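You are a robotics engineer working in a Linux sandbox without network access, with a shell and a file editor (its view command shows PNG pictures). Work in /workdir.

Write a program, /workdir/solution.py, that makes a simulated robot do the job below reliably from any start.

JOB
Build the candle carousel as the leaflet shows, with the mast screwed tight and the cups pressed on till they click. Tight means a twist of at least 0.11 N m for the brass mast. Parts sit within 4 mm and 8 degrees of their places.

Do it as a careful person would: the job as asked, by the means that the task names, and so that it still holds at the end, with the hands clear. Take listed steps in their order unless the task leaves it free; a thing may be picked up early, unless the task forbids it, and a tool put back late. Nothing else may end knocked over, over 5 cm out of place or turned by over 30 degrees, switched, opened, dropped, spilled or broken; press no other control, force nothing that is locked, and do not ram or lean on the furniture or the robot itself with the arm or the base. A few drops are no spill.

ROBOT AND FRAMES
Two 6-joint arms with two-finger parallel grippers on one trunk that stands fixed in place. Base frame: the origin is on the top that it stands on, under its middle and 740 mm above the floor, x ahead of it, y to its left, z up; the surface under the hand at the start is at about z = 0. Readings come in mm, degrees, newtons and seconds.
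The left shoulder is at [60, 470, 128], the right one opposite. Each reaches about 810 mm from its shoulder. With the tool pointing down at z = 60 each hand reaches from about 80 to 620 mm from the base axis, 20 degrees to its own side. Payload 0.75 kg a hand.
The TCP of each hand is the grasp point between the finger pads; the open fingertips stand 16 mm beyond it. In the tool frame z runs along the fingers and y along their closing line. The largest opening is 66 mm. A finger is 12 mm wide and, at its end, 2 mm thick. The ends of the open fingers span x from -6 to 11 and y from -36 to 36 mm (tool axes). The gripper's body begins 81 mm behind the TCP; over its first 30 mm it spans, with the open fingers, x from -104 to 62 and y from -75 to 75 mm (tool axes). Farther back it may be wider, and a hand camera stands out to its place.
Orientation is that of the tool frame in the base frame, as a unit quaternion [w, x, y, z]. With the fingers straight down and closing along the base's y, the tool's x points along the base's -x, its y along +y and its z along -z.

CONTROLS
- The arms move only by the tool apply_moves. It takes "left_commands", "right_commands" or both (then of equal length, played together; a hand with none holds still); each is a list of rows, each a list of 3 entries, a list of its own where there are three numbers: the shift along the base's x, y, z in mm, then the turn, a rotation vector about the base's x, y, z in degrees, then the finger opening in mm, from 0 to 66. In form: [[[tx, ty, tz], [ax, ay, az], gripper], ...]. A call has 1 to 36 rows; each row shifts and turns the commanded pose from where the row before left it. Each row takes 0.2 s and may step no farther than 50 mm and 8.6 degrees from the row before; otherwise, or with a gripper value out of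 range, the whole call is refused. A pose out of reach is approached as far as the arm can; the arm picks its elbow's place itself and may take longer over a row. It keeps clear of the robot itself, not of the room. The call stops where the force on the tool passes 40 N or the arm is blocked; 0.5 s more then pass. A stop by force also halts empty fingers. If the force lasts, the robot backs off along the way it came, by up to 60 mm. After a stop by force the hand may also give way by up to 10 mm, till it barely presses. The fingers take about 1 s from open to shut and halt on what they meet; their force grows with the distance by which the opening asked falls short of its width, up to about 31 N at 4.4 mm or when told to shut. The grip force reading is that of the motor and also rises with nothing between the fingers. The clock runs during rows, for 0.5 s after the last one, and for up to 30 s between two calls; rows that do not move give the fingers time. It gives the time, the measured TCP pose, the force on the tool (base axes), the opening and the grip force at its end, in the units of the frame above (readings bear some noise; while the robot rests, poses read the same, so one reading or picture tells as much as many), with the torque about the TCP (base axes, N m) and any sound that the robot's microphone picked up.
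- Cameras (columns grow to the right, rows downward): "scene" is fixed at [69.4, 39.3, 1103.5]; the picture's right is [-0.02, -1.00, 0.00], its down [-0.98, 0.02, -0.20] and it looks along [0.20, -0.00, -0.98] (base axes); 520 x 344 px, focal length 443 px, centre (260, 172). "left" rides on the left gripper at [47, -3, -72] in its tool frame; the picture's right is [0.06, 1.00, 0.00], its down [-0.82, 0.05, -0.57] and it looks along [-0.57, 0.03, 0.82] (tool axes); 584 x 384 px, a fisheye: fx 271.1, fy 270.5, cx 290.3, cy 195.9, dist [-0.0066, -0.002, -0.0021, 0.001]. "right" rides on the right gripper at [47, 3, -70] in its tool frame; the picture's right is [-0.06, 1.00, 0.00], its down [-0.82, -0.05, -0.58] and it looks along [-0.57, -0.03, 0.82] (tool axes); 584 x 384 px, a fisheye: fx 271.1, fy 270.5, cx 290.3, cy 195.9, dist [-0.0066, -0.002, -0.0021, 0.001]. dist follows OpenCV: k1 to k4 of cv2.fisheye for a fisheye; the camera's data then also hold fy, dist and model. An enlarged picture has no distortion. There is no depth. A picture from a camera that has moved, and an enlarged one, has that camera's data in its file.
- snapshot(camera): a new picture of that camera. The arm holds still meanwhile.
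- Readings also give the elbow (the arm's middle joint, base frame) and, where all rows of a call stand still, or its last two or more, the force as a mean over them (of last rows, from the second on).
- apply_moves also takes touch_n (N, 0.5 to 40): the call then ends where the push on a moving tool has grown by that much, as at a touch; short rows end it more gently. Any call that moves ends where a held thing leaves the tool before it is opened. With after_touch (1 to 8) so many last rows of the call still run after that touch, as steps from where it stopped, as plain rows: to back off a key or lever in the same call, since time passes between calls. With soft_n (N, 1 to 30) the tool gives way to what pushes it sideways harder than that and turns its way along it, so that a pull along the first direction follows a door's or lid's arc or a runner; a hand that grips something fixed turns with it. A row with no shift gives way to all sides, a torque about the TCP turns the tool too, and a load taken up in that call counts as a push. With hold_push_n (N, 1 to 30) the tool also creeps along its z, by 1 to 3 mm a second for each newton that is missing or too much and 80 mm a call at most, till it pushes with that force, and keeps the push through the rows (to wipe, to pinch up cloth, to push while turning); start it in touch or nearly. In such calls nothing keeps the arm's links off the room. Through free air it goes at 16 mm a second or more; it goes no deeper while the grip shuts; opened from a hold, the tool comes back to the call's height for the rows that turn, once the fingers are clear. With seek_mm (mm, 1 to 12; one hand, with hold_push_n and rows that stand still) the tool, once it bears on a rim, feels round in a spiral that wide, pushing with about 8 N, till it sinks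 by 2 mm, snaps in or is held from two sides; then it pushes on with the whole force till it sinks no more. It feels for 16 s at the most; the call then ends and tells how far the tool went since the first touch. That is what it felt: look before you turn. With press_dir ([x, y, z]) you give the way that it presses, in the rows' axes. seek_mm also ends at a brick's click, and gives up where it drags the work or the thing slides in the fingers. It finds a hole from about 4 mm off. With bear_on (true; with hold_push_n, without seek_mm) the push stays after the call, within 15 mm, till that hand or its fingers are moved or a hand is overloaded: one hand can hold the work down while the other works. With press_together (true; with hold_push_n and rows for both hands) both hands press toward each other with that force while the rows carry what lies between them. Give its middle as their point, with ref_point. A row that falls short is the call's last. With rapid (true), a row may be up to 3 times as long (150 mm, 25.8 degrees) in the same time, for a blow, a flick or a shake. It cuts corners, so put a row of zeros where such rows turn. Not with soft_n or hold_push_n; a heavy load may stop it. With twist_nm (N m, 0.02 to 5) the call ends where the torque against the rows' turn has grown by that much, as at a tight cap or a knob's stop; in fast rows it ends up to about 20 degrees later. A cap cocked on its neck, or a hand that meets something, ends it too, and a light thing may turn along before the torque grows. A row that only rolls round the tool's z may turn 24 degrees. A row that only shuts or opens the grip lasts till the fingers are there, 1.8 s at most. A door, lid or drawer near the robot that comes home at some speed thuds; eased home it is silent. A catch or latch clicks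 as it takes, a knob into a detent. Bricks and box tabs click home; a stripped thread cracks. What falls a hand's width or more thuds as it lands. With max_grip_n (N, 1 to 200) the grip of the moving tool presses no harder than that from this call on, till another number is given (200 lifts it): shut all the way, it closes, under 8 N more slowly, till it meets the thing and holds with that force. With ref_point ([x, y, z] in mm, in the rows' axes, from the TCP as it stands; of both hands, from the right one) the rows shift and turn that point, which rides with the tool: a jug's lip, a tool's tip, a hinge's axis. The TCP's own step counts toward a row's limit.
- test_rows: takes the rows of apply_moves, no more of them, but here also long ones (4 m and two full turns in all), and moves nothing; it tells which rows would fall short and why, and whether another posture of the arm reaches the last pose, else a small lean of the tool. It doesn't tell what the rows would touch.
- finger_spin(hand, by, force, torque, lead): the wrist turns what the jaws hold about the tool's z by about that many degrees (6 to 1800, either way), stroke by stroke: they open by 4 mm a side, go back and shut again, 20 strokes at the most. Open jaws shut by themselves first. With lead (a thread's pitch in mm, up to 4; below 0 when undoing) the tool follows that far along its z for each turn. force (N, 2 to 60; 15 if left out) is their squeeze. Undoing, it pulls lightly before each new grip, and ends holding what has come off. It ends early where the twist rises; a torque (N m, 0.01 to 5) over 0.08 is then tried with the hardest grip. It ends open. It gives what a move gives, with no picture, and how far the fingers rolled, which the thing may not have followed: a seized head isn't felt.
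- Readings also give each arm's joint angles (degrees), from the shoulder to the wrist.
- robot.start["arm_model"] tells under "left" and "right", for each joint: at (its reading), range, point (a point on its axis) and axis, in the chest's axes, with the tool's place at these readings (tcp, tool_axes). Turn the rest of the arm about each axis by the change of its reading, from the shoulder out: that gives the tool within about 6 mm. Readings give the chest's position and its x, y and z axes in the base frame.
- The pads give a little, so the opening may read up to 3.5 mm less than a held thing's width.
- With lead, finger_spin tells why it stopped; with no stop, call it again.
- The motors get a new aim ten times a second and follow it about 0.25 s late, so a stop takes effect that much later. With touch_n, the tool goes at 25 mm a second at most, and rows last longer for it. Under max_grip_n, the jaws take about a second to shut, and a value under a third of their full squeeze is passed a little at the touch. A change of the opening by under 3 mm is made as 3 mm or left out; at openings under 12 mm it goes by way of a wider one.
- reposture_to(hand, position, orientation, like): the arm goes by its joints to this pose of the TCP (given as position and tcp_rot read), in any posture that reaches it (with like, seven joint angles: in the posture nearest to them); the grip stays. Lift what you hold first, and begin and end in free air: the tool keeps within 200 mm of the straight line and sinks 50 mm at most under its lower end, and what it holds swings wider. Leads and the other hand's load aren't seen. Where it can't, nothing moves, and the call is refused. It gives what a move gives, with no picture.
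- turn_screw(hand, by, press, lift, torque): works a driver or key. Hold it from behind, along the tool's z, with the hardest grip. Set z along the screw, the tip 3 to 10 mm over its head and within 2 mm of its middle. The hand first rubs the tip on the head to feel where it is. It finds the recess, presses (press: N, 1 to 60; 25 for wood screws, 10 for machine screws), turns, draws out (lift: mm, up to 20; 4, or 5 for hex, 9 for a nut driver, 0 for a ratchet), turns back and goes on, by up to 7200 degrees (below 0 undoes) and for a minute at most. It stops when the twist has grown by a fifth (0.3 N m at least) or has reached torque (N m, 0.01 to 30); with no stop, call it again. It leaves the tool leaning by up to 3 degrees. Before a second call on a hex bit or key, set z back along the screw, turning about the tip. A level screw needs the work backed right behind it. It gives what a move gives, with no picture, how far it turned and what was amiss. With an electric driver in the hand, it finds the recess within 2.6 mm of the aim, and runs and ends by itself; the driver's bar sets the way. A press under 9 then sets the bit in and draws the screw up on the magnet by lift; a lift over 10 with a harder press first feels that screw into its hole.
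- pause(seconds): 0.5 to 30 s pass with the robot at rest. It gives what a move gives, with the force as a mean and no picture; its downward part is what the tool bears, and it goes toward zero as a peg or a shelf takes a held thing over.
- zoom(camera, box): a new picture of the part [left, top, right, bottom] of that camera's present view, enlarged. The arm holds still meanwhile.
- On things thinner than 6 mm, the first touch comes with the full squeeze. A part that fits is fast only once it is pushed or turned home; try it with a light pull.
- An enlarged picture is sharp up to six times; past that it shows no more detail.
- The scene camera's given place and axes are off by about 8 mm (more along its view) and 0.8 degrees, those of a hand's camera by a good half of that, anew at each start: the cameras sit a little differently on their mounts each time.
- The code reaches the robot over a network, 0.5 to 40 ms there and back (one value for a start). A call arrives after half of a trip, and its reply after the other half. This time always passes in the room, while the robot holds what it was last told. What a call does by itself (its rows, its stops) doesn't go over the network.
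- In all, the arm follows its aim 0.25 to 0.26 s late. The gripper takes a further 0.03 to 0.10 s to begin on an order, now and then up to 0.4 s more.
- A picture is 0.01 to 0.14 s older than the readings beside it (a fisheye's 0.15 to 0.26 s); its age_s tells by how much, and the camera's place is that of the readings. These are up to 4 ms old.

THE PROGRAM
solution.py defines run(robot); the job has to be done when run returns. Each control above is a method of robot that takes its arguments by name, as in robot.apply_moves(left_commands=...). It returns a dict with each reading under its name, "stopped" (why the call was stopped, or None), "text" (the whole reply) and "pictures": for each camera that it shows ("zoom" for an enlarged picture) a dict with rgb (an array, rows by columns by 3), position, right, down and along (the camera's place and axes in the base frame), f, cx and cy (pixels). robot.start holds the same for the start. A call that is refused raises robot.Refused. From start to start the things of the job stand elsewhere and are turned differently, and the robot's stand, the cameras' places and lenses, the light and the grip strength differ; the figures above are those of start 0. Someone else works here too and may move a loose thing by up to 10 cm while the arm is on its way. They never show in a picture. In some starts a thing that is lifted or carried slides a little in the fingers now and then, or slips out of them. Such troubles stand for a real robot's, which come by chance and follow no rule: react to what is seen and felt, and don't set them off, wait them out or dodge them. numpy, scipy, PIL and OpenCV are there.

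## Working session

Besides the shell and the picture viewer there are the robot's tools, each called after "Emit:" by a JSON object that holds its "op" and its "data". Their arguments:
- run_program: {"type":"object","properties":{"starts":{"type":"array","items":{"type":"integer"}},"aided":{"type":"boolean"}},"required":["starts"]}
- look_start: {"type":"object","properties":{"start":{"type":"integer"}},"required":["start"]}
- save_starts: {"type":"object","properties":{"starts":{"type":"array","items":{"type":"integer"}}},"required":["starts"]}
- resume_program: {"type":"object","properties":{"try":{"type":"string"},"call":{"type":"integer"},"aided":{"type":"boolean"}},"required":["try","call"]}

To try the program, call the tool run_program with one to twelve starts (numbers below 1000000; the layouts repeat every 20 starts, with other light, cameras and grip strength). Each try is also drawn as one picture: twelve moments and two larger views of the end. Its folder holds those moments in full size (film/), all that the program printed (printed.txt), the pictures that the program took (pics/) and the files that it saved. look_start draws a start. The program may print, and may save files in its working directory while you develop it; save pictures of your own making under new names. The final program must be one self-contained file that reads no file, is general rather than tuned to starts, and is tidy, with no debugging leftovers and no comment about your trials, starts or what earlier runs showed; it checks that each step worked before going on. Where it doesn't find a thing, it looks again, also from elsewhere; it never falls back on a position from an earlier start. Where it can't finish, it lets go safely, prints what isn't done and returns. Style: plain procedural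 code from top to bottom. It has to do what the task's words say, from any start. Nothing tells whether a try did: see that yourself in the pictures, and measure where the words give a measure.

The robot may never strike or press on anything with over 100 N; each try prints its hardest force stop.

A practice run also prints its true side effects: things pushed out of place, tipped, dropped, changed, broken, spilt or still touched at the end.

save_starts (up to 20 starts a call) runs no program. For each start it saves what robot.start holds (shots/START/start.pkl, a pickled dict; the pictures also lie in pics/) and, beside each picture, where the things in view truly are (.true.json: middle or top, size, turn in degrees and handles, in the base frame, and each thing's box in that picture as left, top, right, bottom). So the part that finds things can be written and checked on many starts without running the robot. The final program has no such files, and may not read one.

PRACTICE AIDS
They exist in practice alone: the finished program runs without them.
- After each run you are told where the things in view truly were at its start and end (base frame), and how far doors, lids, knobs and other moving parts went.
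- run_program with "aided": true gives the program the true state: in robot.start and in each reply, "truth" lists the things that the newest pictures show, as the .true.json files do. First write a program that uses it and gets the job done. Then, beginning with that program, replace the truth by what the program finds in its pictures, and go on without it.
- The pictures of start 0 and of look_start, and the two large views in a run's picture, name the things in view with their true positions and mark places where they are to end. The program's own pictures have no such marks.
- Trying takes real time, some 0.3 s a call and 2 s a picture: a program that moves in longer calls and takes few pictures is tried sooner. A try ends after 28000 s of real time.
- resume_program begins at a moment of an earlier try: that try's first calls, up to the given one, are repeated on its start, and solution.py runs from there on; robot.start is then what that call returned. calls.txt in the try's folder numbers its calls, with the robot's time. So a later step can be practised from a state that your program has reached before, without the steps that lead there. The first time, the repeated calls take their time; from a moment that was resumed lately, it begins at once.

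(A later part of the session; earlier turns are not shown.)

Emit:
{"op": "run_program", "data": {"starts": [0,1,4,5,6,8,9,10,11,13,14,15], "aided": true}}

```text
start 0: the program ran to its end; ended at 728 s after 595 calls; force stops 0; side effects: none; picture: runs/030_start0/film.png
truly, at the start (base frame, mm): chime candle middle [425.0, -190.0, 53.0], turned -90.0 degrees; chime candle middle [425.0, -240.0, 53.0], turned -90.0 degrees; chime candle middle [425.0, -290.0, 53.0], turned -90.0 degrees; brass fan wheel middle [425.0, 257.0, 29.0], turned -99.0 degrees; red star middle [265.0, 200.0, 43.0], turned -90.0 degrees; brass mast middle [295.0, 95.0, 84.0], turned -90.0 degrees; brass candle cup middle [293.0, -251.0, 24.0], turned 38.0 degrees; brass candle cup middle [169.0, -201.0, 19.0], turned 97.0 degrees; brass candle cup middle [355.0, -396.0, 24.0], turned 152.0 degrees; red iron base middle [355.0, -40.0, 21.0], turned -90.0 degrees
truly, at the end (base frame, mm): chime candle middle [332.0, 0.0, 72.0], turned -63.0 degrees; chime candle middle [331.0, -81.0, 72.0], turned -93.0 degrees; chime candle middle [403.0, -42.0, 72.0], turned -76.0 degrees; brass fan wheel middle [355.0, -41.0, 171.0], turned 179.0 degrees; red star middle [350.0, -44.0, 207.0], turned -90.0 degrees; brass mast middle [355.0, -41.0, 98.0], turned -79.0 degrees; brass candle cup middle [333.0, 0.0, 38.0], turned 82.0 degrees; brass candle cup middle [331.0, -81.0, 38.0], turned -14.0 degrees; brass candle cup middle [402.0, -42.0, 38.0], turned 152.0 degrees; red iron base middle [355.0, -41.0, 21.0], turned -91.0 degrees
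The carousel is built.

start 1: the program ran to its end; ended at 669 s after 540 calls; force stops 0; side effects: none; picture: runs/030_start1/film.png
truly, at the start (base frame, mm): chime candle middle [425.0, -190.0, 53.0], turned -90.0 degrees; chime candle middle [425.0, -240.0, 53.0], turned -90.0 degrees; chime candle middle [425.0, -290.0, 53.0], turned -90.0 degrees; brass fan wheel middle [387.0, 122.0, 29.0], turned -92.0 degrees; red star middle [265.0, 200.0, 43.0], turned -90.0 degrees; brass mast middle [295.0, 95.0, 84.0], turned -90.0 degrees; brass candle cup middle [244.0, -123.0, 24.0], turned -6.0 degrees; brass candle cup middle [429.0, -357.0, 24.0], turned 177.0 degrees; brass candle cup middle [286.0, -256.0, 24.0], turned 59.0 degrees; red iron base middle [355.0, -40.0, 21.0], turned -90.0 degrees; green work board middle [445.0, -40.0, 18.0], turned -90.0 degrees; leaflet middle [599.0, -40.0, 142.0], turned -90.0 degrees
truly, at the end (base frame, mm): chime candle middle [330.0, 0.0, 72.0], turned -63.0 degrees; chime candle middle [331.0, -81.0, 72.0], turned -92.0 degrees; chime candle middle [401.0, -40.0, 72.0], turned -75.0 degrees; brass fan wheel middle [354.0, -41.0, 171.0], turned -134.0 degrees; red star middle [353.0, -40.0, 207.0], turned -90.0 degrees; brass mast middle [354.0, -41.0, 98.0], turned -76.0 degrees; brass candle cup middle [330.0, -1.0, 38.0], turned 2.0 degrees; brass candle cup middle [331.0, -82.0, 38.0], turned -156.0 degrees; brass candle cup middle [401.0, -41.0, 38.0], turned 61.0 degrees; red iron base middle [354.0, -41.0, 21.0], turned -90.0 degrees
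The carousel is built.

start 4: the program ran to its end; ended at 404 s after 285 calls; force stops 0; side effects: carousel cup2 is still touched; picture: runs/030_start4/film.png
truly, at the start (base frame, mm): chime candle middle [425.0, -90.0, 53.0], turned -90.0 degrees; chime candle middle [425.0, -140.0, 53.0], turned -90.0 degrees; chime candle middle [425.0, -190.0, 53.0], turned -90.0 degrees; brass fan wheel middle [435.0, 368.0, 29.0], turned 34.0 degrees; red star middle [265.0, 300.0, 43.0], turned -90.0 degrees; brass mast middle [295.0, 195.0, 84.0], turned -90.0 degrees; brass candle cup middle [209.0, 265.0, 24.0], turned -52.0 degrees; brass candle cup middle [223.0, -32.0, 24.0], turned -132.0 degrees; brass candle cup middle [298.0, -260.0, 24.0], turned -164.0 degrees; red iron base middle [355.0, 60.0, 21.0], turned -90.0 degrees; green work board middle [445.0, 60.0, 18.0], turned -90.0 degrees; leaflet middle [599.0, 60.0, 142.0], turned -90.0 degrees
truly, at the end (base frame, mm): chime candle middle [425.0, -90.0, 53.0], turned -90.0 degrees; chime candle middle [425.0, -140.0, 53.0], turned -90.0 degrees; chime candle middle [425.0, -190.0, 53.0], turned -90.0 degrees; brass fan wheel middle [435.0, 368.0, 29.0], turned 34.0 degrees; red star middle [265.0, 300.0, 43.0], turned -90.0 degrees; brass mast middle [354.0, 60.0, 98.0], turned -86.0 degrees; brass candle cup middle [330.0, 20.0, 38.0], turned -52.0 degrees; brass candle cup middle [401.0, 60.0, 38.0], turned -163.0 degrees; brass candle cup middle [331.0, 101.0, 38.0], turned -161.0 degrees; red iron base middle [354.0, 60.0, 21.0], turned -91.0 degrees; green work board middle [445.0, 60.0, 18.0], turned -90.0 degrees; leaflet middle [599.0, 60.0, 142.0], turned -90.0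 degrees
CRASH eply = getattr(RUN["robot"], name)(**arguments)
    return self._answer()
           ~~~~~~~~~~~~^^
Refused: row 1 steps farther than a row can; nothing moved

start 5: the program ran to its end; ended at 348 s after 264 calls; force stops 0; side effects: carousel cup0 is still touched; picture: runs/030_start5/film.png
truly, at the start (base frame, mm): chime candle middle [425.0, -90.0, 53.0], turned -90.0 degrees; chime candle middle [425.0, -140.0, 53.0], turned -90.0 degrees; chime candle middle [425.0, -190.0, 53.0], turned -90.0 degrees; brass fan wheel middle [387.0, 232.0, 29.0], turned 175.0 degrees; red star middle [265.0, 300.0, 43.0], turned -90.0 degrees; brass mast middle [295.0, 195.0, 84.0], turned -90.0 degrees; brass candle cup middle [284.0, -291.0, 24.0], turned -142.0 degrees; brass candle cup middle [194.0, -175.0, 24.0], turned 33.0 degrees; brass candle cup middle [372.0, -237.0, 24.0], turned 118.0 degrees; red iron base middle [355.0, 60.0, 21.0], turned -90.0 degrees; green work board middle [445.0, 60.0, 18.0], turned -90.0 degrees; leaflet middle [599.0, 60.0, 142.0], turned -90.0 degrees
truly, at the end (base frame, mm): chime candle middle [425.0, -90.0, 53.0], turned -90.0 degrees; chime candle middle [425.0, -140.0, 53.0], turned -90.0 degrees; chime candle middle [425.0, -190.0, 53.0], turned -90.0 degrees; brass fan wheel middle [387.0, 232.0, 29.0], turned 175.0 degrees; red star middle [265.0, 300.0, 43.0], turned -90.0 degrees; brass mast middle [355.0, 61.0, 98.0], turned -83.0 degrees; brass candle cup middle [401.0, 61.0, 38.0], turned -141.0 degrees; brass candle cup middle [331.0, 101.0, 38.0], turned 51.0 degrees; brass candle cup middle [372.0, -237.0, 24.0], turned 118.0 degrees; red iron base middle [354.0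, 61.0, 21.0], turned -90.0 degrees; green work board middle [445.0, 60.0, 18.0], turned -90.0 degrees; leaflet middle [599.0, 60.0, 142.0], turned -90.0 degrees
truly, parts that move: red mailer left inner wall turns from 90 (shut) to 0 (open) degrees: 0 at the start, 0 to 0 on the way, 0 at the end; red mailer left wall top turns from 90 (shut) to 0 (open) degrees: 0 at the start, 0 to 0 on the way, 0 at the end
CRASH eply = getattr(RUN["robot"], name)(**arguments)
    return self._answer()
           ~~~~~~~~~~~~^^
Refused: row 1 steps farther than a row can; nothing moved

start 6: the program ran to its end; ended at 823 s after 712 calls; force stops 0; side effects: none; picture: runs/030_start6/film.png
truly, at the start (base frame, mm): chime candle middle [425.0, -140.0, 53.0], turned -90.0 degrees; chime candle middle [425.0, -190.0, 53.0], turned -90.0 degrees; chime candle middle [425.0, -240.0, 53.0], turned -90.0 degrees; brass fan wheel middle [410.0, 292.0, 29.0], turned -76.0 degrees; red star middle [265.0, 250.0, 43.0], turned -90.0 degrees; brass mast middle [295.0, 145.0, 84.0], turned -90.0 degrees; brass candle cup middle [433.0, 131.0, 24.0], turned -127.0 degrees; brass candle cup middle [340.0, -193.0, 24.0], turned 28.0 degrees; brass candle cup middle [267.0, -175.0, 24.0], turned 135.0 degrees; red iron base middle [355.0, 10.0, 21.0], turned -90.0 degrees; green work board middle [445.0, 10.0, 18.0], turned -90.0 degrees; leaflet middle [599.0, 10.0, 142.0], turned -90.0 degrees
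truly, at the end (base frame, mm): chime candle middle [332.0, 51.0, 72.0], turned -78.0 degrees; chime candle middle [331.0, -30.0, 72.0], turned -93.0 degrees; chime candle middle [402.0, 10.0, 72.0], turned -90.0 degrees; brass fan wheel middle [355.0, 11.0, 171.0], turned -83.0 degrees; red star middle [355.0, 17.0, 207.0], turned -91.0 degrees; brass mast middle [355.0, 10.0, 98.0], turned -87.0 degrees; brass candle cup middle [331.0, -30.0, 38.0], turned -127.0 degrees; brass candle cup middle [402.0, 10.0, 38.0], turned 73.0 degrees; brass candle cup middle [331.0, 51.0, 38.0], turned 130.0 degrees
Not done: the star is not on the fan wheel

start 8: the program ran to its end; ended at 616 s after 530 calls; force stops 0; side effects: none; picture: runs/030_start8/film.png
truly, at the start (base frame, mm): chime candle middle [425.0, -90.0, 53.0], turned -90.0 degrees; chime candle middle [425.0, -140.0, 53.0], turned -90.0 degrees; chime candle middle [425.0, -190.0, 53.0], turned -90.0 degrees; brass fan wheel middle [173.0, 312.0, 23.0], turned 78.0 degrees; red star middle [265.0, 300.0, 43.0], turned -90.0 degrees; brass mast middle [295.0, 195.0, 84.0], turned -90.0 degrees; brass candle cup middle [360.0, -131.0, 24.0], turned 127.0 degrees; brass candle cup middle [176.0, 18.0, 20.0], turned 94.0 degrees; brass candle cup middle [318.0, -249.0, 24.0], turned -116.0 degrees; red iron base middle [355.0, 60.0, 21.0], turned -90.0 degrees; green work board middle [445.0, 60.0, 18.0], turned -90.0 degrees; leaflet middle [599.0, 60.0, 142.0], turned -90.0 degrees
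truly, at the end (base frame, mm): chime candle middle [402.0, 60.0, 72.0], turned 177.0 degrees; chime candle middle [331.0, 100.0, 72.0], turned -79.0 degrees; chime candle middle [331.0, 19.0, 72.0], turned -90.0 degrees; brass fan wheel middle [355.0, 60.0, 171.0], turned 47.0 degrees; red star middle [354.0, 60.0, 207.0], turned -89.0 degrees; brass mast middle [355.0, 60.0, 98.0], turned -84.0 degrees; brass candle cup middle [331.0, 101.0, 38.0], turned 85.0 degrees; brass candle cup middle [402.0, 60.0, 38.0], turned 122.0 degrees; brass candle cup middle [331.0, 19.0, 38.0], turned -117.0 degrees; red iron base middle [355.0, 60.0, 21.0], turned -90.0 degrees
The carousel is built.

start 9: the program ran to its end; ended at 645 s after 519 calls; force stops 0; side effects: none; picture: runs/030_start9/film.png
truly, at the start (base frame, mm): chime candle middle [375.0, -140.0, 53.0], turned -90.0 degrees; chime candle middle [375.0, -190.0, 53.0], turned -90.0 degrees; chime candle middle [375.0, -240.0, 53.0], turned -90.0 degrees; brass fan wheel middle [357.0, 294.0, 29.0], turned -20.0 degrees; red star middle [215.0, 250.0, 43.0], turned -90.0 degrees; brass mast middle [245.0, 145.0, 84.0], turned -90.0 degrees; brass candle cup middle [328.0, -216.0, 24.0], turned 93.0 degrees; brass candle cup middle [199.0, -276.0, 24.0], turned -7.0 degrees; brass candle cup middle [286.0, -101.0, 24.0], turned 7.0 degrees; red iron base middle [305.0, 10.0, 21.0], turned -90.0 degrees; green work board middle [395.0, 10.0, 18.0], turned -90.0 degrees; leaflet middle [549.0, 10.0, 142.0], turned -90.0 degrees
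truly, at the end (base frame, mm): chime candle middle [281.0, -31.0, 72.0], turned -94.0 degrees; chime candle middle [353.0, 10.0, 72.0], turned -75.0 degrees; brass fan wheel middle [305.0, 11.0, 171.0], turned -45.0 degrees; red star middle [305.0, 11.0, 207.0], turned 90.0 degrees; brass mast middle [305.0, 10.0, 98.0], turned -81.0 degrees; brass candle cup middle [281.0, -30.0, 38.0], turned 133.0 degrees; brass candle cup middle [281.0, 51.0, 38.0], turned 25.0 degrees; brass candle cup middle [352.0, 10.0, 38.0], turned 111.0 degrees
The carousel is built.

start 10: the program ran to its end; ended at 842 s after 731 calls; force stops 0; side effects: none; picture: runs/030_start10/film.png
truly, at the start (base frame, mm): chime candle middle [425.0, -90.0, 53.0], turned -90.0 degrees; chime candle middle [425.0, -140.0, 53.0], turned -90.0 degrees; chime candle middle [425.0, -190.0, 53.0], turned -90.0 degrees; brass fan wheel middle [460.0, 363.0, 29.0], turned 94.0 degrees; red star middle [265.0, 300.0, 43.0], turned -90.0 degrees; brass mast middle [295.0, 195.0, 84.0], turned -90.0 degrees; brass candle cup middle [220.0, 30.0, 24.0], turned 176.0 degrees; brass candle cup middle [466.0, -29.0, 24.0], turned 172.0 degrees; brass candle cup middle [203.0, -271.0, 24.0], turned -127.0 degrees; red iron base middle [355.0, 60.0, 21.0], turned -90.0 degrees; green work board middle [445.0, 60.0, 18.0], turned -90.0 degrees; leaflet middle [599.0, 60.0, 142.0], turned -90.0 degrees
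truly, at the end (base frame, mm): chime candle middle [330.0, 101.0, 72.0], turned -82.0 degrees; chime candle middle [401.0, 61.0, 72.0], turned 178.0 degrees; chime candle middle [330.0, 21.0, 72.0], turned -92.0 degrees; brass fan wheel middle [353.0, 62.0, 171.0], turned 89.0 degrees; red star middle [351.0, 67.0, 207.0], turned -89.0 degrees; brass mast middle [353.0, 61.0, 98.0], turned -86.0 degrees; brass candle cup middle [400.0, 62.0, 38.0], turned 149.0 degrees; brass candle cup middle [329.0, 102.0, 38.0], turned 170.0 degrees; brass candle cup middle [330.0, 20.0, 38.0], turned -161.0 degrees; red iron base middle [353.0, 61.0, 21.0], turned -89.0 degrees; soap bar middle [310.0, -685.0, 9.0], turned -2.0 degrees
Not done: the star is not on the fan wheel

start 11: the program ran to its end; ended at 758 s after 640 calls; force stops 0; side effects: none; picture: runs/030_start11/film.png
truly, at the start (base frame, mm): chime candle middle [425.0, -140.0, 53.0], turned -90.0 degrees; chime candle middle [425.0, -190.0, 53.0], turned -90.0 degrees; chime candle middle [425.0, -240.0, 53.0], turned -90.0 degrees; brass fan wheel middle [180.0, 143.0, 29.0], turned -173.0 degrees; red star middle [265.0, 250.0, 43.0], turned -90.0 degrees; brass mast middle [295.0, 145.0, 84.0], turned -90.0 degrees; brass candle cup middle [303.0, -340.0, 24.0], turned 24.0 degrees; brass candle cup middle [226.0, -341.0, 24.0], turned 161.0 degrees; brass candle cup middle [170.0, 12.0, 19.0], turned -92.0 degrees; red iron base middle [355.0, 10.0, 21.0], turned -90.0 degrees; green work board middle [445.0, 10.0, 18.0], turned -90.0 degrees; leaflet middle [599.0, 10.0, 142.0], turned -90.0 degrees
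truly, at the end (base frame, mm): chime candle middle [329.0, 52.0, 72.0], turned -79.0 degrees; chime candle middle [330.0, -29.0, 72.0], turned -90.0 degrees; chime candle middle [401.0, 13.0, 72.0], turned -88.0 degrees; brass fan wheel middle [353.0, 12.0, 171.0], turned -176.0 degrees; red star middle [349.0, 15.0, 207.0], turned -89.0 degrees; brass mast middle [353.0, 12.0, 98.0], turned -80.0 degrees; brass candle cup middle [400.0, 12.0, 38.0], turned 10.0 degrees; brass candle cup middle [330.0, -29.0, 38.0], turned 129.0 degrees; brass candle cup middle [330.0, 52.0, 38.0], turned -1.0 degrees
truly, parts that move: red mailer left inner wall turns from 90 (shut) to 0 (open) degrees: 0 at the start, 0 to 0 on the way, 0 at the end
The carousel is built.

start 13: the program ran to its end; ended at 744 s after 565 calls; force stops 0; side effects: none; picture: runs/030_start13/film.png
truly, at the start (base frame, mm): chime candle middle [375.0, -140.0, 53.0], turned -90.0 degrees; chime candle middle [375.0, -190.0, 53.0], turned -90.0 degrees; chime candle middle [375.0, -240.0, 53.0], turned -90.0 degrees; brass fan wheel middle [305.0, 324.0, 29.0], turned 2.0 degrees; red star middle [215.0, 250.0, 43.0], turned -90.0 degrees; brass mast middle [245.0, 145.0, 84.0], turned -90.0 degrees; brass candle cup middle [148.0, -274.0, 24.0], turned 144.0 degrees; brass candle cup middle [213.0, -333.0, 24.0], turned 84.0 degrees; brass candle cup middle [209.0, -200.0, 24.0], turned -117.0 degrees; red iron base middle [305.0, 10.0, 21.0], turned -90.0 degrees; green work board middle [395.0, 10.0, 18.0], turned -90.0 degrees; leaflet middle [549.0, 10.0, 142.0], turned -90.0 degrees
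truly, at the end (base frame, mm): chime candle middle [281.0, 51.0, 72.0], turned -77.0 degrees; chime candle middle [281.0, -31.0, 72.0], turned -92.0 degrees; chime candle middle [352.0, 10.0, 72.0], turned -75.0 degrees; brass fan wheel middle [305.0, 11.0, 171.0], turned 0.0 degrees; red star middle [305.0, 10.0, 207.0], turned 90.0 degrees; brass mast middle [305.0, 10.0, 98.0], turned -85.0 degrees; brass candle cup middle [281.0, -30.0, 38.0], turned -153.0 degrees; brass candle cup middle [352.0, 10.0, 38.0], turned 83.0 degrees; brass candle cup middle [281.0, 51.0, 38.0], turned -124.0 degrees
truly, parts that move: red mailer left inner wall turns from 90 (shut) to 0 (open) degrees: 0 at the start, 0 to 0 on the way, 0 at the end
The carousel is built.

start 14: the program ran to its end; ended at 606 s after 525 calls; force stops 0; side effects: none; picture: runs/030_start14/film.png
truly, at the start (base frame, mm): chime candle middle [425.0, -90.0, 53.0], turned -90.0 degrees; chime candle middle [425.0, -140.0, 53.0], turned -90.0 degrees; chime candle middle [425.0, -190.0, 53.0], turned -90.0 degrees; brass fan wheel middle [458.0, 361.0, 29.0], turned -165.0 degrees; red star middle [265.0, 300.0, 43.0], turned -90.0 degrees; brass mast middle [295.0, 195.0, 84.0], turned -90.0 degrees; brass candle cup middle [323.0, -288.0, 24.0], turned -144.0 degrees; brass candle cup middle [382.0, -99.0, 24.0], turned -106.0 degrees; brass candle cup middle [170.0, -78.0, 19.0], turned -42.0 degrees; red iron base middle [355.0, 60.0, 21.0], turned -90.0 degrees; green work board middle [445.0, 60.0, 18.0], turned -90.0 degrees; leaflet middle [599.0, 60.0, 142.0], turned -90.0 degrees
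truly, at the end (base frame, mm): chime candle middle [332.0, 101.0, 72.0], turned -143.0 degrees; chime candle middle [403.0, 61.0, 72.0], turned 177.0 degrees; chime candle middle [332.0, 19.0, 72.0], turned -94.0 degrees; brass fan wheel middle [355.0, 60.0, 171.0], turned 179.0 degrees; red star middle [356.0, 54.0, 207.0], turned -90.0 degrees; brass mast middle [355.0, 61.0, 98.0], turned -88.0 degrees; brass candle cup middle [332.0, 20.0, 38.0], turned -145.0 degrees; brass candle cup middle [332.0, 101.0, 38.0], turned -92.0 degrees; brass candle cup middle [402.0, 61.0, 38.0], turned -26.0 degrees; red iron base middle [355.0, 61.0, 21.0], turned -90.0 degrees
The carousel is built.

start 15: the program ran to its end; ended at 731 s after 589 calls; force stops 0; side effects: none; picture: runs/030_start15/film.png
truly, at the start (base frame, mm): chime candle middle [375.0, -140.0, 53.0], turned -90.0 degrees; chime candle middle [375.0, -190.0, 53.0], turned -90.0 degrees; chime candle middle [375.0, -240.0, 53.0], turned -90.0 degrees; brass fan wheel middle [314.0, 299.0, 29.0], turned 18.0 degrees; red star middle [215.0, 250.0, 43.0], turned -90.0 degrees; brass mast middle [245.0, 145.0, 84.0], turned -90.0 degrees; brass candle cup middle [362.0, 153.0, 24.0], turned -134.0 degrees; brass candle cup middle [307.0, -218.0, 24.0], turned -31.0 degrees; brass candle cup middle [118.0, -141.0, 15.0], turned -11.0 degrees; red iron base middle [305.0, 10.0, 21.0], turned -90.0 degrees; green work board middle [395.0, 10.0, 18.0], turned -90.0 degrees; leaflet middle [549.0, 10.0, 142.0], turned -90.0 degrees
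truly, at the end (base frame, mm): chime candle middle [279.0, 52.0, 72.0], turned -121.0 degrees; chime candle middle [278.0, -30.0, 72.0], turned -92.0 degrees; chime candle middle [349.0, 9.0, 72.0], turned -76.0 degrees; brass fan wheel middle [302.0, 12.0, 171.0], turned -1.0 degrees; red star middle [302.0, 11.0, 207.0], turned 89.0 degrees; brass mast middle [302.0, 11.0, 98.0], turned -93.0 degrees; brass candle cup middle [349.0, 10.0, 38.0], turned -135.0 degrees; brass candle cup middle [278.0, -29.0, 38.0], turned -3.0 degrees
The carousel is built.
```

```bash
cd /workdir; python3 dev/sum.py 30
```

```text
== 030_start0 The carousel is built. 594 end: real 838 clock 728.2
   89 > set_down (left [229.1 -38.3 8.2 0. 0. 0. ])
   118 > insert (right base [ 0. 0. 14.4] 0 hovers 4 
   548 < sits False
   FINAL 10 wheel [0, 0] t5 z171 | star [-5, -3] t11 z207 y-90 | base [0, 0] t0 z21 y-91
== 030_start1 The carousel is built. 539 end: real 791 clock 668.8
   93 > set_down (left [231.2 -38.2 8. 0. 0. 0. ])
   471 sight #124 mast 0.42 d[8. 5.6 0.7] tilt 0.1 at [363.4 -32.9 23.8] [354, -41, 98] y-76 t0 z23
   483 sight #126 mast 0.39 d[5.5 7.9 0.1] tilt 0.1 at [360.9 -30.7 23.3] [354, -41, 98] y-76 t0 z23
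   463 > insert (left mast [ 0. 0. 128.] 0) hovers 2 
   518 sight_load #134 0.74 d[ 0.2 2.5 -6.6] turn 4.1 tilt 4.6 open 9.0 [356, -41, 250] y-90 t4 z219
   FINAL 10 wheel [0, 0] t0 z171 | star [-1, 1] t0 z207 y-90 | base [0, 0] t0 z21 y-90
== 030_start4   raise Refused(got["refused"])
Refused: row 1 steps farther than a row can; nothing moved 283 end: real 483 clock 404.4
   283 Traceback (most recent call last):
   FINAL 10 candle [71, -150] t0 z53 | candle [71, -200] t0 z53 | candle [71, -250] t0 z53 | wheel [81, 308] t0 z29 | star [-89, 240] t0 z43 y-90 | base [0, 0] t0 z21 y-91
== 030_start5   raise Refused(got["refused"])
Refused: row 1 steps farther than a row can; nothing moved 262 end: real 420 clock 347.7
   262 Traceback (most recent call last):
   FINAL 10 candle [70, -151] t0 z53 | candle [70, -201] t0 z53 | candle [70, -251] t0 z53 | wheel [32, 171] t0 z29 | star [-90, 239] t0 z43 y-90 | cup [17, -298] t0 z24 | base [-1, 0] t0 z21 y-90
== 030_start6 Not done: the star is not on the fan wheel 711 end: real 949 clock 822.8
   327 sight #83 cup 3 0.33 d[ 3.3 -15.3 0.2] tilt 0.0 at [333. 37.6 23.9] [331, 51, 38] y130 t0 z23
   440 sight #116 base 0.00 d[0. 0. 0.] tilt 0.0 at [352.3 10.9 8.9] [355, 10, 21] y-90 t0 z9
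   504 < sits False
   540 < sits False
   558 sight_load #151 0.69 d[ 0.2 0.5 -6.3] turn 0.3 tilt 0.4 open 9.0 [354, 11, 244] y-90 t2 z213
   581 < sits False
   620 sight #168 fan 0.27 d[ 1.7 1.8 -0.1] tilt 6.1 at [353.7 12.1 150.9] [355, 11, 171] y-83 t5 z144
   624 < sits False
   645 sight #176 fan 0.24 d[-0.7 0. -0.9] tilt 7.0 at [351.3 10.3 150.1] [354, 11, 171] y-84 t4 z145
   649 sight #178 fan 0.27 d[ 0.4 0.4 -0.2] tilt 4.6 at [352.3 10.7 150.8] [354, 11, 171] y-84 t4 z145
   665 sight #180 fan 0.25 d[-1. -2.3 -0.4] tilt 8.3 at [350.9 8. 150.7] [355, 11, 171] y-84 t5 z145
   669 < sits False
   689 sight #188 fan 0.30 d[-2.2 -0.6 -0.6] tilt 7.0 at [349.8 9.7 150.5] [355, 11, 171] y-84 t4 z145
   693 sight #190 fan 0.33 d[ 6.1 1.2 -1.6] tilt 12.7 at [358.1 11.4 149.4] [355, 11, 171] y-84 t4 z145
   706 sight #192 fan 0.25 d[ 0.2 -0.5 -0.5] tilt 7.2 at [352.2 9.8 150.5] [355, 11, 171] y-83 t5 z145
   710 < sits False
   FINAL 9 wheel [0, 1] t5 z171 | star [0, 7] t12 z207 y-91
== 030_start8 The carousel is built. 529 end: real 707 clock 616.0
   431 sight #116 base 0.00 d[0. 0. 0.] tilt 0.0 at [353.6 54.3 11.7] [355, 60, 21] y-90 t0 z9
   435 sight #118 mast 0.00 d[0. 0. 0.] tilt 0.0 at [353.6 54.3 26.1] [355, 60, 98] y-84 t0 z23
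   445 sight #120 mast 0.32 d[-1. 0.6 -0.1] tilt 0.0 at [352.6 54.9 26. ] [355, 60, 98] y-84 t0 z23
   486 < sits False
   FINAL 10 wheel [0, 0] t0 z171 | star [-1, 0] t0 z207 y-89 | base [0, 0] t0 z21 y-90
== 030_start9 The carousel is built. 518 end: real 755 clock 644.7
   199 > insert (right base [-23.5 40.8 14. hovers 2 
   456 sight #119 mast 0.34 d[-14.5 3.7 -0.1] tilt 0.2 at [292.8 18.4 24.6] [305, 10, 98] y-81 t0 z23
   FINAL 9 wheel [0, 1] t0 z171 | star [0, 1] t0 z207 y90
== 030_start10 Not done: the star is not on the fan wheel 730 end: real 1002 clock 841.6
   242 > insert (right base [-23.6 -40.8 14 hovers 4 
   478 sight #124 mast 0.37 d[ 6.6 12.2 -0.1] tilt 0.2 at [361.3 74.3 23.9] [353, 61, 98] y-86 t0 z23
   526 sight #139 star 0.54 d[-4.6 1.7 -1.6] tilt 1.8 at [348.6 63.8 176.7] [349, 66, 207] y-88 t12 z173
   529 < sits False
   570 < sits False
   586 sight_load #158 0.63 d[-0.1 0.7 -5.4] turn 0.8 tilt 1.4 open 9.0 [352, 63, 245] y-89 t1 z215
   607 < sits False
   636 sight #174 fan 0.19 d[ 2.6 1.1 -0.4] tilt 5.9 at [357.6 60.8 151.1] [353, 62, 171] y89 t5 z143
   647 sight #176 fan 0.17 d[-2.1 0.4 -0.9] tilt 6.9 at [352.9 60.2 150.5] [353, 62, 171] y89 t5 z144
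   651 < sits False
   671 sight #185 fan 0.22 d[ 8.3 4.9 -0.5] tilt 5.8 at [363.3 64.7 151. ] [353, 62, 171] y89 t5 z143
   675 sight #187 fan 0.24 d[-2.3 1. -1.2] tilt 6.5 at [352.7 60.8 150.3] [353, 62, 171] y89 t5 z143
   686 sight #189 fan 0.19 d[-2.1 -0.7 -0.9] tilt 6.8 at [353. 59.1 150.5] [353, 62, 171] y89 t5 z144
   690 < sits False
   711 sight #198 fan 0.22 d[ 8.2 4.5 -0.5] tilt 5.7 at [363.3 64.3 151. ] [353, 62, 171] y89 t5 z144
   715 sight #200 fan 0.24 d[-2.7 0.9 -0.9] tilt 6.4 at [352.4 60.6 150.6] [353, 62, 171] y89 t5 z144
   725 sight #202 fan 0.21 d[-1.7 -0. -1.5] tilt 6.8 at [353.4 59.7 150. ] [353, 62, 171] y89 t5 z144
   729 < sits FalseTraceback (most recent call last):
  File "/workdir/dev/sum.py", line 23, in <module>
    z={'candle':72,'wheel':171,'star':207,'mast':98,'cup':38,'base':21}[m[1]]
      ~~~~~~~~~~~~~~~~~~~~~~~~~~~~~~~~~~~~~~~~~~~~~~~~~~~~~~~~~~~~~~~~~^^^^^^
KeyError: 'bar'
```

```bash
cd /workdir && sed -i "s/'base':21}\[m\[1\]\]/'base':21}.get(m[1])\n                if z is None: continue/" dev/sum.py && python3 dev/sum.py 30 11 13 14 15; tail -22 runs/030_start4/log.txt | cut -c1-150 | sed 's/  */ /g' | grep -v "^ *File\|\^\|^ *r=\|return"; grep -B8 Traceback runs/030_start5/log.txt | cut -c1-150 | sed 's/  */ /g'
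```

```text
== 030_start11 The carousel is built. 639 end: real 876 clock 758.5
   184 !! apply_moves ['left hand out of reach, approached as far as the arm can: row 11 (row 11: the arm is stretched; short by 12.0 mm and 1.0 degrees)
   373 sight #94 cup 1 0.21 d[ 2.8 -22.4 0.2] tilt 0.0 at [331.5 30. 23.6] [330, 52, 38] y-1 t0 z23
   458 sight #118 mast 0.33 d[8.3 4.1 0.4] tilt 0.1 at [360.9 18. 23.7] [353, 12, 98] y-80 t0 z23
   518 < sits False
   555 < sits False
   596 < sits False
   637 sight #169 fan 0.27 d[ 3.4 1.6 -0.2] tilt 6.3 at [357. 14.3 151.1] [353, 12, 171] y-176 t4 z145
   FINAL 9 wheel [0, 0] t4 z171 | star [-4, 3] t10 z207 y-89
== 030_start13 The carousel is built. 564 end: real 840 clock 743.8
   236 sight #63 cup 1 0.16 d[-7.5 6.6 6.6] tilt 5.5 at [ 207.6 -328.9 14.9] [267, -314, 24] y81 t0 z9
   237 > find_again (cup 1)
   240 sight #64 cup 1 0.37 d[ 4.6 26.4 23.6] tilt 9.9 at [ 219.7 -309.1 32. ] [267, -314, 24] y81 t0 z9
   244 sight #65 cup 1 0.84 d[52.3 17.5 -0.1] tilt 0.5 at [ 267.4 -318. 8.3] [267, -314, 24] y81 t0 z9
   244 < pick False
   260 > insert (right base [47.1 0. 14.2]  hovers 4 
   394 sight #99 cup 2 0.00 d[0. 0. 0.] tilt 0.0 at [284.3 48.3 23. ] [281, 51, 38] y-124 t0 z23
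   511 sight #134 mast 0.42 d[-13.9 6.7 -0.2] tilt 0.2 at [293.9 14.4 23. ] [305, 10, 98] y-85 t0 z23
   FINAL 9 wheel [0, 1] t0 z171 | star [0, 0] t0 z207 y90
== 030_start14 The carousel is built. 524 end: real 710 clock 606.0
   278 > insert (right base [-23.5 40.8 14. hovers 4 
   463 sight #122 base 0.00 d[0. 0. 0.] tilt 0.0 at [359.3 61.3 9.2] [355, 61, 21] y-90 t0 z9
   483 sight #126 mast 0.46 d[-0.6 0.2 -0. ] tilt 0.0 at [357.9 62.7 23.7] [355, 61, 98] y-88 t0 z23
   504 sight_load #132 0.65 d[ 0. 2.2 -5.3] turn 1.8 tilt 2.5 open 9.1 [355, 59, 233] y-91 t5 z201
   FINAL 10 wheel [0, -1] t5 z171 | star [1, -7] t12 z207 y-90 | base [0, 0] t0 z21 y-90
== 030_start15 The carousel is built. 588 end: real 820 clock 731.3
   81 sight #29 mast 0.49 d[13.6 -1.1 -1.6] tilt 6.8 at [ 124.4 -140.5 7.5] [245, 145, 84] y-90 t0 z9
   86 sight #30 mast 0.26 d[ 5.4 4.4 -1. ] tilt 12.7 at [ 129.7 -136.1 6.4] [245, 145, 84] y-90 t0 z9
   87 > find_again (mast)
   90 sight #31 mast 0.20 d[-3.6 -5.1 -0.6] tilt 7.2 at [ 120.8 -145.7 6.9] [245, 145, 84] y-90 t0 z9
   93 sight #32 mast 0.30 d[-6.6 -7.1 -4.3] tilt 10.9 at [ 117.8 -147.7 3.2] [245, 145, 84] y-90 t0 z9
   109 < pick False
   485 sight #127 mast 0.00 d[0. 0. 0.] tilt 0.0 at [302.3 14.3 24.1] [302, 11, 98] y-93 t0 z23
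   546 < sits False
   FINAL 9 wheel [0, 1] t0 z171 | star [0, 0] t0 z207 y89
 push(hand, 0)
 try: r=f(*a,**k)
 reply = play(hand, [true_joints(hand) + ARM[hand]["hanging"] + lag_for(hand, -force * UP)] * 3)
 reply = call("apply_moves", **{hand + "_commands": rows}, **options)
 reply = getattr(RUN["robot"], name)(**arguments)
Refused: row 1 steps farther than a row can; nothing moved

 283 FINAL candle [71, -150] t0 z53 | candle [71, -200] t0 z53 | candle [71, -250] t0 z53 | wheel [81, 308] t0 z29 | star [-89, 240] t0 z43 y-90 | mas
 283 end: real 483 clock 404.4
 260 push F19 at [ 0.6 -1. 0.3] tilt [-0.7 1.5] [-4.5, -1.3, 11.2]
 260 above at [ 0.6 -1. 0.3] tilt [-0.7 1.5]
 261 push F24 at [ 0.6 -1.1 -0.1] tilt [-1.1 1.6] [-2.9, -0.4, 15.6]
 261 above at [ 0.6 -1.1 -0.1] tilt [-1.1 1.6]
 262 !! apply_moves ['heard: snap']
 262 push F29 at [ 1.1 -1.1 -1.2] tilt [-1. 2.] [3.0, 5.0, 19.7]
 262 < press_home True
 262 > let_go (right)
 262 Traceback (most recent call last):
```

```bash
cd /workdir && sed -n '/> set_down/,/< insert/p' runs/030_start0/log.txt | head -60 | cut -c1-150 | sed 's/  */ /g' | grep -v "let_go\|fetch"; echo; awk '$1>=240 && $1<=300' runs/030_start10/log.txt | cut -c1-150 | sed 's/  */ /g' | grep -v "let_go\|fetch" | head -40
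```

```text
 89 > set_down (left [229.1 -38.3 8.2 0. 0. 0. ])
 91 sight_load #33 0.87 d[-0.1 0.1 0.2] turn 0.0 tilt 0.1 open 18.1 [230, -38, 127] y-89 t0 z51
 98 hover at [ 0.3 -0.8 5.1] tilt [ 0.1 -0.1] calls 7
 100 push F4 at [-0. -0.2 0.1] tilt [-0.1 -0.1] [2.2, -2.4, 2.4]
 101 push F0 at [-0.1 0.3 0.1] tilt [-0.1 -0.2] [4.2, -11.3, 3.6]
 103 < set_down None
 103 > free_hand (left)
 103 < free_hand True
 103 > pick (right mast 0 -180)
 107 sight #34 mast 0.79 d[-2. 1.6 0.9] tilt 0.3 at [227.1 -36.7 9.1] [229, -39, 84] y-89 t0 z9
 113 sight #35 mast 0.79 d[-0.2 -0. -0.1] tilt 0.3 at [226.9 -36.7 9. ] [229, -39, 84] y-89 t0 z9
 116 sight_load #36 0.83 d[ 0.4 -0.9 1.3] turn 0.3 tilt 0.2 open 18.1 [229, -39, 84] y-89 t0 z9
 118 sight_load #37 0.84 d[-0.1 0.2 -0.1] turn 0.1 tilt 0.7 open 18.1 [228, -40, 124] y-89 t1 z48
 118 < pick True
 118 > insert (right base [ 0. 0. 14.4] 0)
 121 sight_load #38 0.87 d[0.1 0. 0.2] turn 0.0 tilt 0.4 open 18.1 [358, -41, 139] y-88 t0 z63
 122 sight #39 base 0.85 d[-1.4 -0.4 0.1] tilt 0.0 at [352.7 -38.1 8.3] [355, -40, 21] y-90 t0 z9
 125 sight_load #40 0.83 d[ 0. 0. -0.] turn 0.0 tilt 0.1 open 18.1 [354, -38, 115] y-88 t0 z40
 126 sight #41 base 0.84 d[0.5 0.1 0. ] tilt 0.0 at [353.2 -38. 8.4] [355, -40, 21] y-90 t0 z9
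 134 hover at [-0.3 2.6 12.3] tilt [ 0.3 -0.4] calls 8
 135 above at [3.9 4.4 9.7] tilt [-0.8 -0.8]
 136 above at [3. 3.2 9.9] tilt [-0.8 -0.8]
 137 above at [-0.8 0.9 9.7] tilt [-0.5 -0.5]
 138 push F0 at [-0.4 0.4 9.8] tilt [-0.6 -0.4] [-2.2, -4.8, -3.5]
 141 sight_load #42 0.85 d[3.2 2.2 0.8] turn 2.4 tilt 2.5 open 18.1 [357, -38, 117] y-86 t2 z42
 142 sight #43 base 0.83 d[-0.1 0. 0.2] tilt 0.0 at [353.1 -38. 8.6] [355, -40, 21] y-90 t0 z9
 146 hover at [ 0.1 -0.1 11. ] tilt [-0.1 0.3] calls 4
 147 above at [2.9 3.8 9.6] tilt [-0.8 -0.9]
 148 above at [1.7 2.5 9.4] tilt [-0.7 -1.1]
 149 above at [1.3 2.4 9.4] tilt [-0.7 -1.2]
 150 push F0 at [2.4 4.1 9.3] tilt [-0.9 -1.7] [8.5, 13.1, 5.0]
 153 sight_load #44 0.85 d[-0.9 -1.8 0.5] turn 1.2 tilt 1.7 open 18.2 [353, -41, 119] y-85 t2 z44
 154 sight #45 base 0.85 d[-0. -0.2 0. ] tilt 0.0 at [353.1 -38.2 8.6] [355, -40, 21] y-90 t0 z9
 158 hover at [-0.1 -0.3 12.8] tilt [ 0.2 -0.1] calls 4
 159 above at [2.1 2.5 9.6] tilt [-0.3 -0.5]
 160 above at [1.9 2.3 9.7] tilt [-0.5 -1. ]
 161 above at [2. 2.5 9.7] tilt [-0.6 -1.1]
 162 push F0 at [1.6 1.9 9.9] tilt [-0.5 -1. ] [-3.6, -6.3, -4.7]
 165 sight_load #46 0.84 d[-0.3 -0.2 0.1] turn 0.2 tilt 0.2 open 18.2 [355, -40, 119] y-85 t0 z43
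 166 sight #47 base 0.84 d[-0. 0.1 -0.1] tilt 0.0 at [353.1 -38.1 8.5] [355, -40, 21] y-90 t0 z9
 171 hover at [ 0.6 0.1 12.6] tilt [-0.1 0.3] calls 5
 172 above at [ 0.1 -0.4 3.7] tilt [-0.1 -0.1]
 173 sight_load #48 0.86 d[-0.4 0.3 0.1] turn 0.3 tilt 0.3 open 18.2 [355, -40, 102] y-85 t0 z27
 173 above at [-0.3 -0.1 3.7] tilt [ 0.2 -0.2]
 173 < insert [353.1 -38.1 22.9 0. 0. 0.2]

 240 sight_load #58 0.83 d[-0.8 0.2 0.2] turn 0.5 tilt 0.3 open 17.4 [203, -271, 24] y-128 t0 z9
 242 sight_load #59 0.80 d[-0. 0.1 -0.1] turn 0.1 tilt 0.4 open 17.4 [203, -272, 71] y-128 t0 z56
 242 < pick True
 242 > insert (right base [-23.6 -40.8 14.2] -30)
 245 sight_load #60 0.79 d[-0. -0.1 0. ] turn 0.1 tilt 1.2 open 17.4 [331, 19, 64] y-157 t1 z49
 246 sight #61 base 0.88 d[ 0.7 -0.3 -0.1] tilt 0.0 at [355.7 61.2 9.8] [354, 62, 21] y-89 t0 z9
 249 sight_load #62 0.82 d[-0. -0. 0.] turn 0.0 tilt 0.3 open 17.4 [331, 22, 57] y-157 t0 z42
 250 sight #63 base 0.88 d[-0.2 0.2 0. ] tilt 0.0 at [355.5 61.4 9.9] [354, 62, 21] y-89 t0 z9
 255 hover at [-0.1 -0.1 7.9] tilt [-0.1 0.1] calls 5
 256 above at [0.5 1.3 5.3] tilt [ 0.1 -0.1]
 257 above at [0.5 1.7 5.1] tilt [ 0.1 -0.3]
 258 above at [0.8 2.3 4. ] tilt [-0.4 -0.4]
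 259 push F0 at [0.9 1.8 4.1] tilt [-0.4 -0.3] [0.4, 0.8, -1.2]
 262 sight_load #64 0.78 d[-0.2 -1.7 0.2] turn 4.7 tilt 4.8 open 17.4 [330, 20, 53] y-160 t5 z36
 263 sight #65 base 0.93 d[-0. -0.2 -0.2] tilt 0.0 at [355.4 61.3 9.7] [354, 62, 21] y-89 t0 z9
 269 hover at [ 0.5 0.6 10.7] tilt [-0.2 -0.3] calls 6
 270 above at [0.3 1.2 5.5] tilt [-0.2 -0.4]
 271 above at [0.4 1.8 5.3] tilt [-0.2 -0.4]
 272 above at [0.3 2.2 4.8] tilt [-0.4 -0.4]
 273 push F0 at [0.4 2. 4.7] tilt [-0.5 -0.3] [1.5, 0.5, -1.8]
 276 sight_load #66 0.77 d[ 0.1 -1. 0.2] turn 2.6 tilt 2.9 open 17.4 [328, 20, 52] y-160 t3 z36
 277 sight #67 base 0.91 d[ 0.1 0. -0.2] tilt 0.0 at [355.5 61.3 9.4] [354, 62, 21] y-89 t0 z9
 281 hover at [-0.2 -0.5 9.1] tilt [-0.1 0.2] calls 4
 282 above at [0.2 1.3 5.3] tilt [ 0. -0.4]
 283 above at [0.2 1.7 5.1] tilt [ 0.1 -0.4]
 284 above at [0.4 2.6 4.4] tilt [-0.4 -0.4]
 285 push F0 at [-0.1 2.7 4.7] tilt [-0.3 -0.4] [-0.8, -0.5, -0.4]
 288 sight_load #68 0.72 d[ 0.1 -2.1 0.4] turn 5.3 tilt 5.5 open 17.1 [329, 19, 51] y-161 t5 z34
 289 sight #69 base 0.87 d[-0.1 -0.7 0.3] tilt 0.0 at [355.4 60.6 9.7] [354, 61, 21] y-89 t0 z9
 292 hover at [ 0.5 -0.2 9.8] tilt [-0.3 0.3] calls 3
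 293 above at [-0.1 -0.5 2.6] tilt [-0.1 -0. ]
 294 sight_load #70 0.75 d[ 0.1 0.1 -0. ] turn 0.1 tilt 0.3 open 17.1 [330, 20, 40] y-161 t0 z26
 294 above at [-0.1 -0.3 2.6] tilt [-0.2 -0.1]
 294 < insert [332. 19.7 23.9 0. 0. -29.8]
 294 > press_home (right [332. 19.7 23.9 0. 0. -29.8])
 295 push F8 at [ 0.2 -0.4 1.9] tilt [-0.5 0. ] [2.8, 4.5, 2.4]
 295 above at [ 0.2 -0.4 1.9] tilt [-0.5 0. ]
 296 push F14 at [ 0.1 -0.5 1.4] tilt [-0.4 0. ] [1.0, 4.0, 8.5]
 296 above at [ 0.1 -0.5 1.4] tilt [-0.4 0. ]
 297 push F19 at [ 0.1 -0.5 1.3] tilt [-0.6 -0. ] [0.2, 0.7, 14.1]
```

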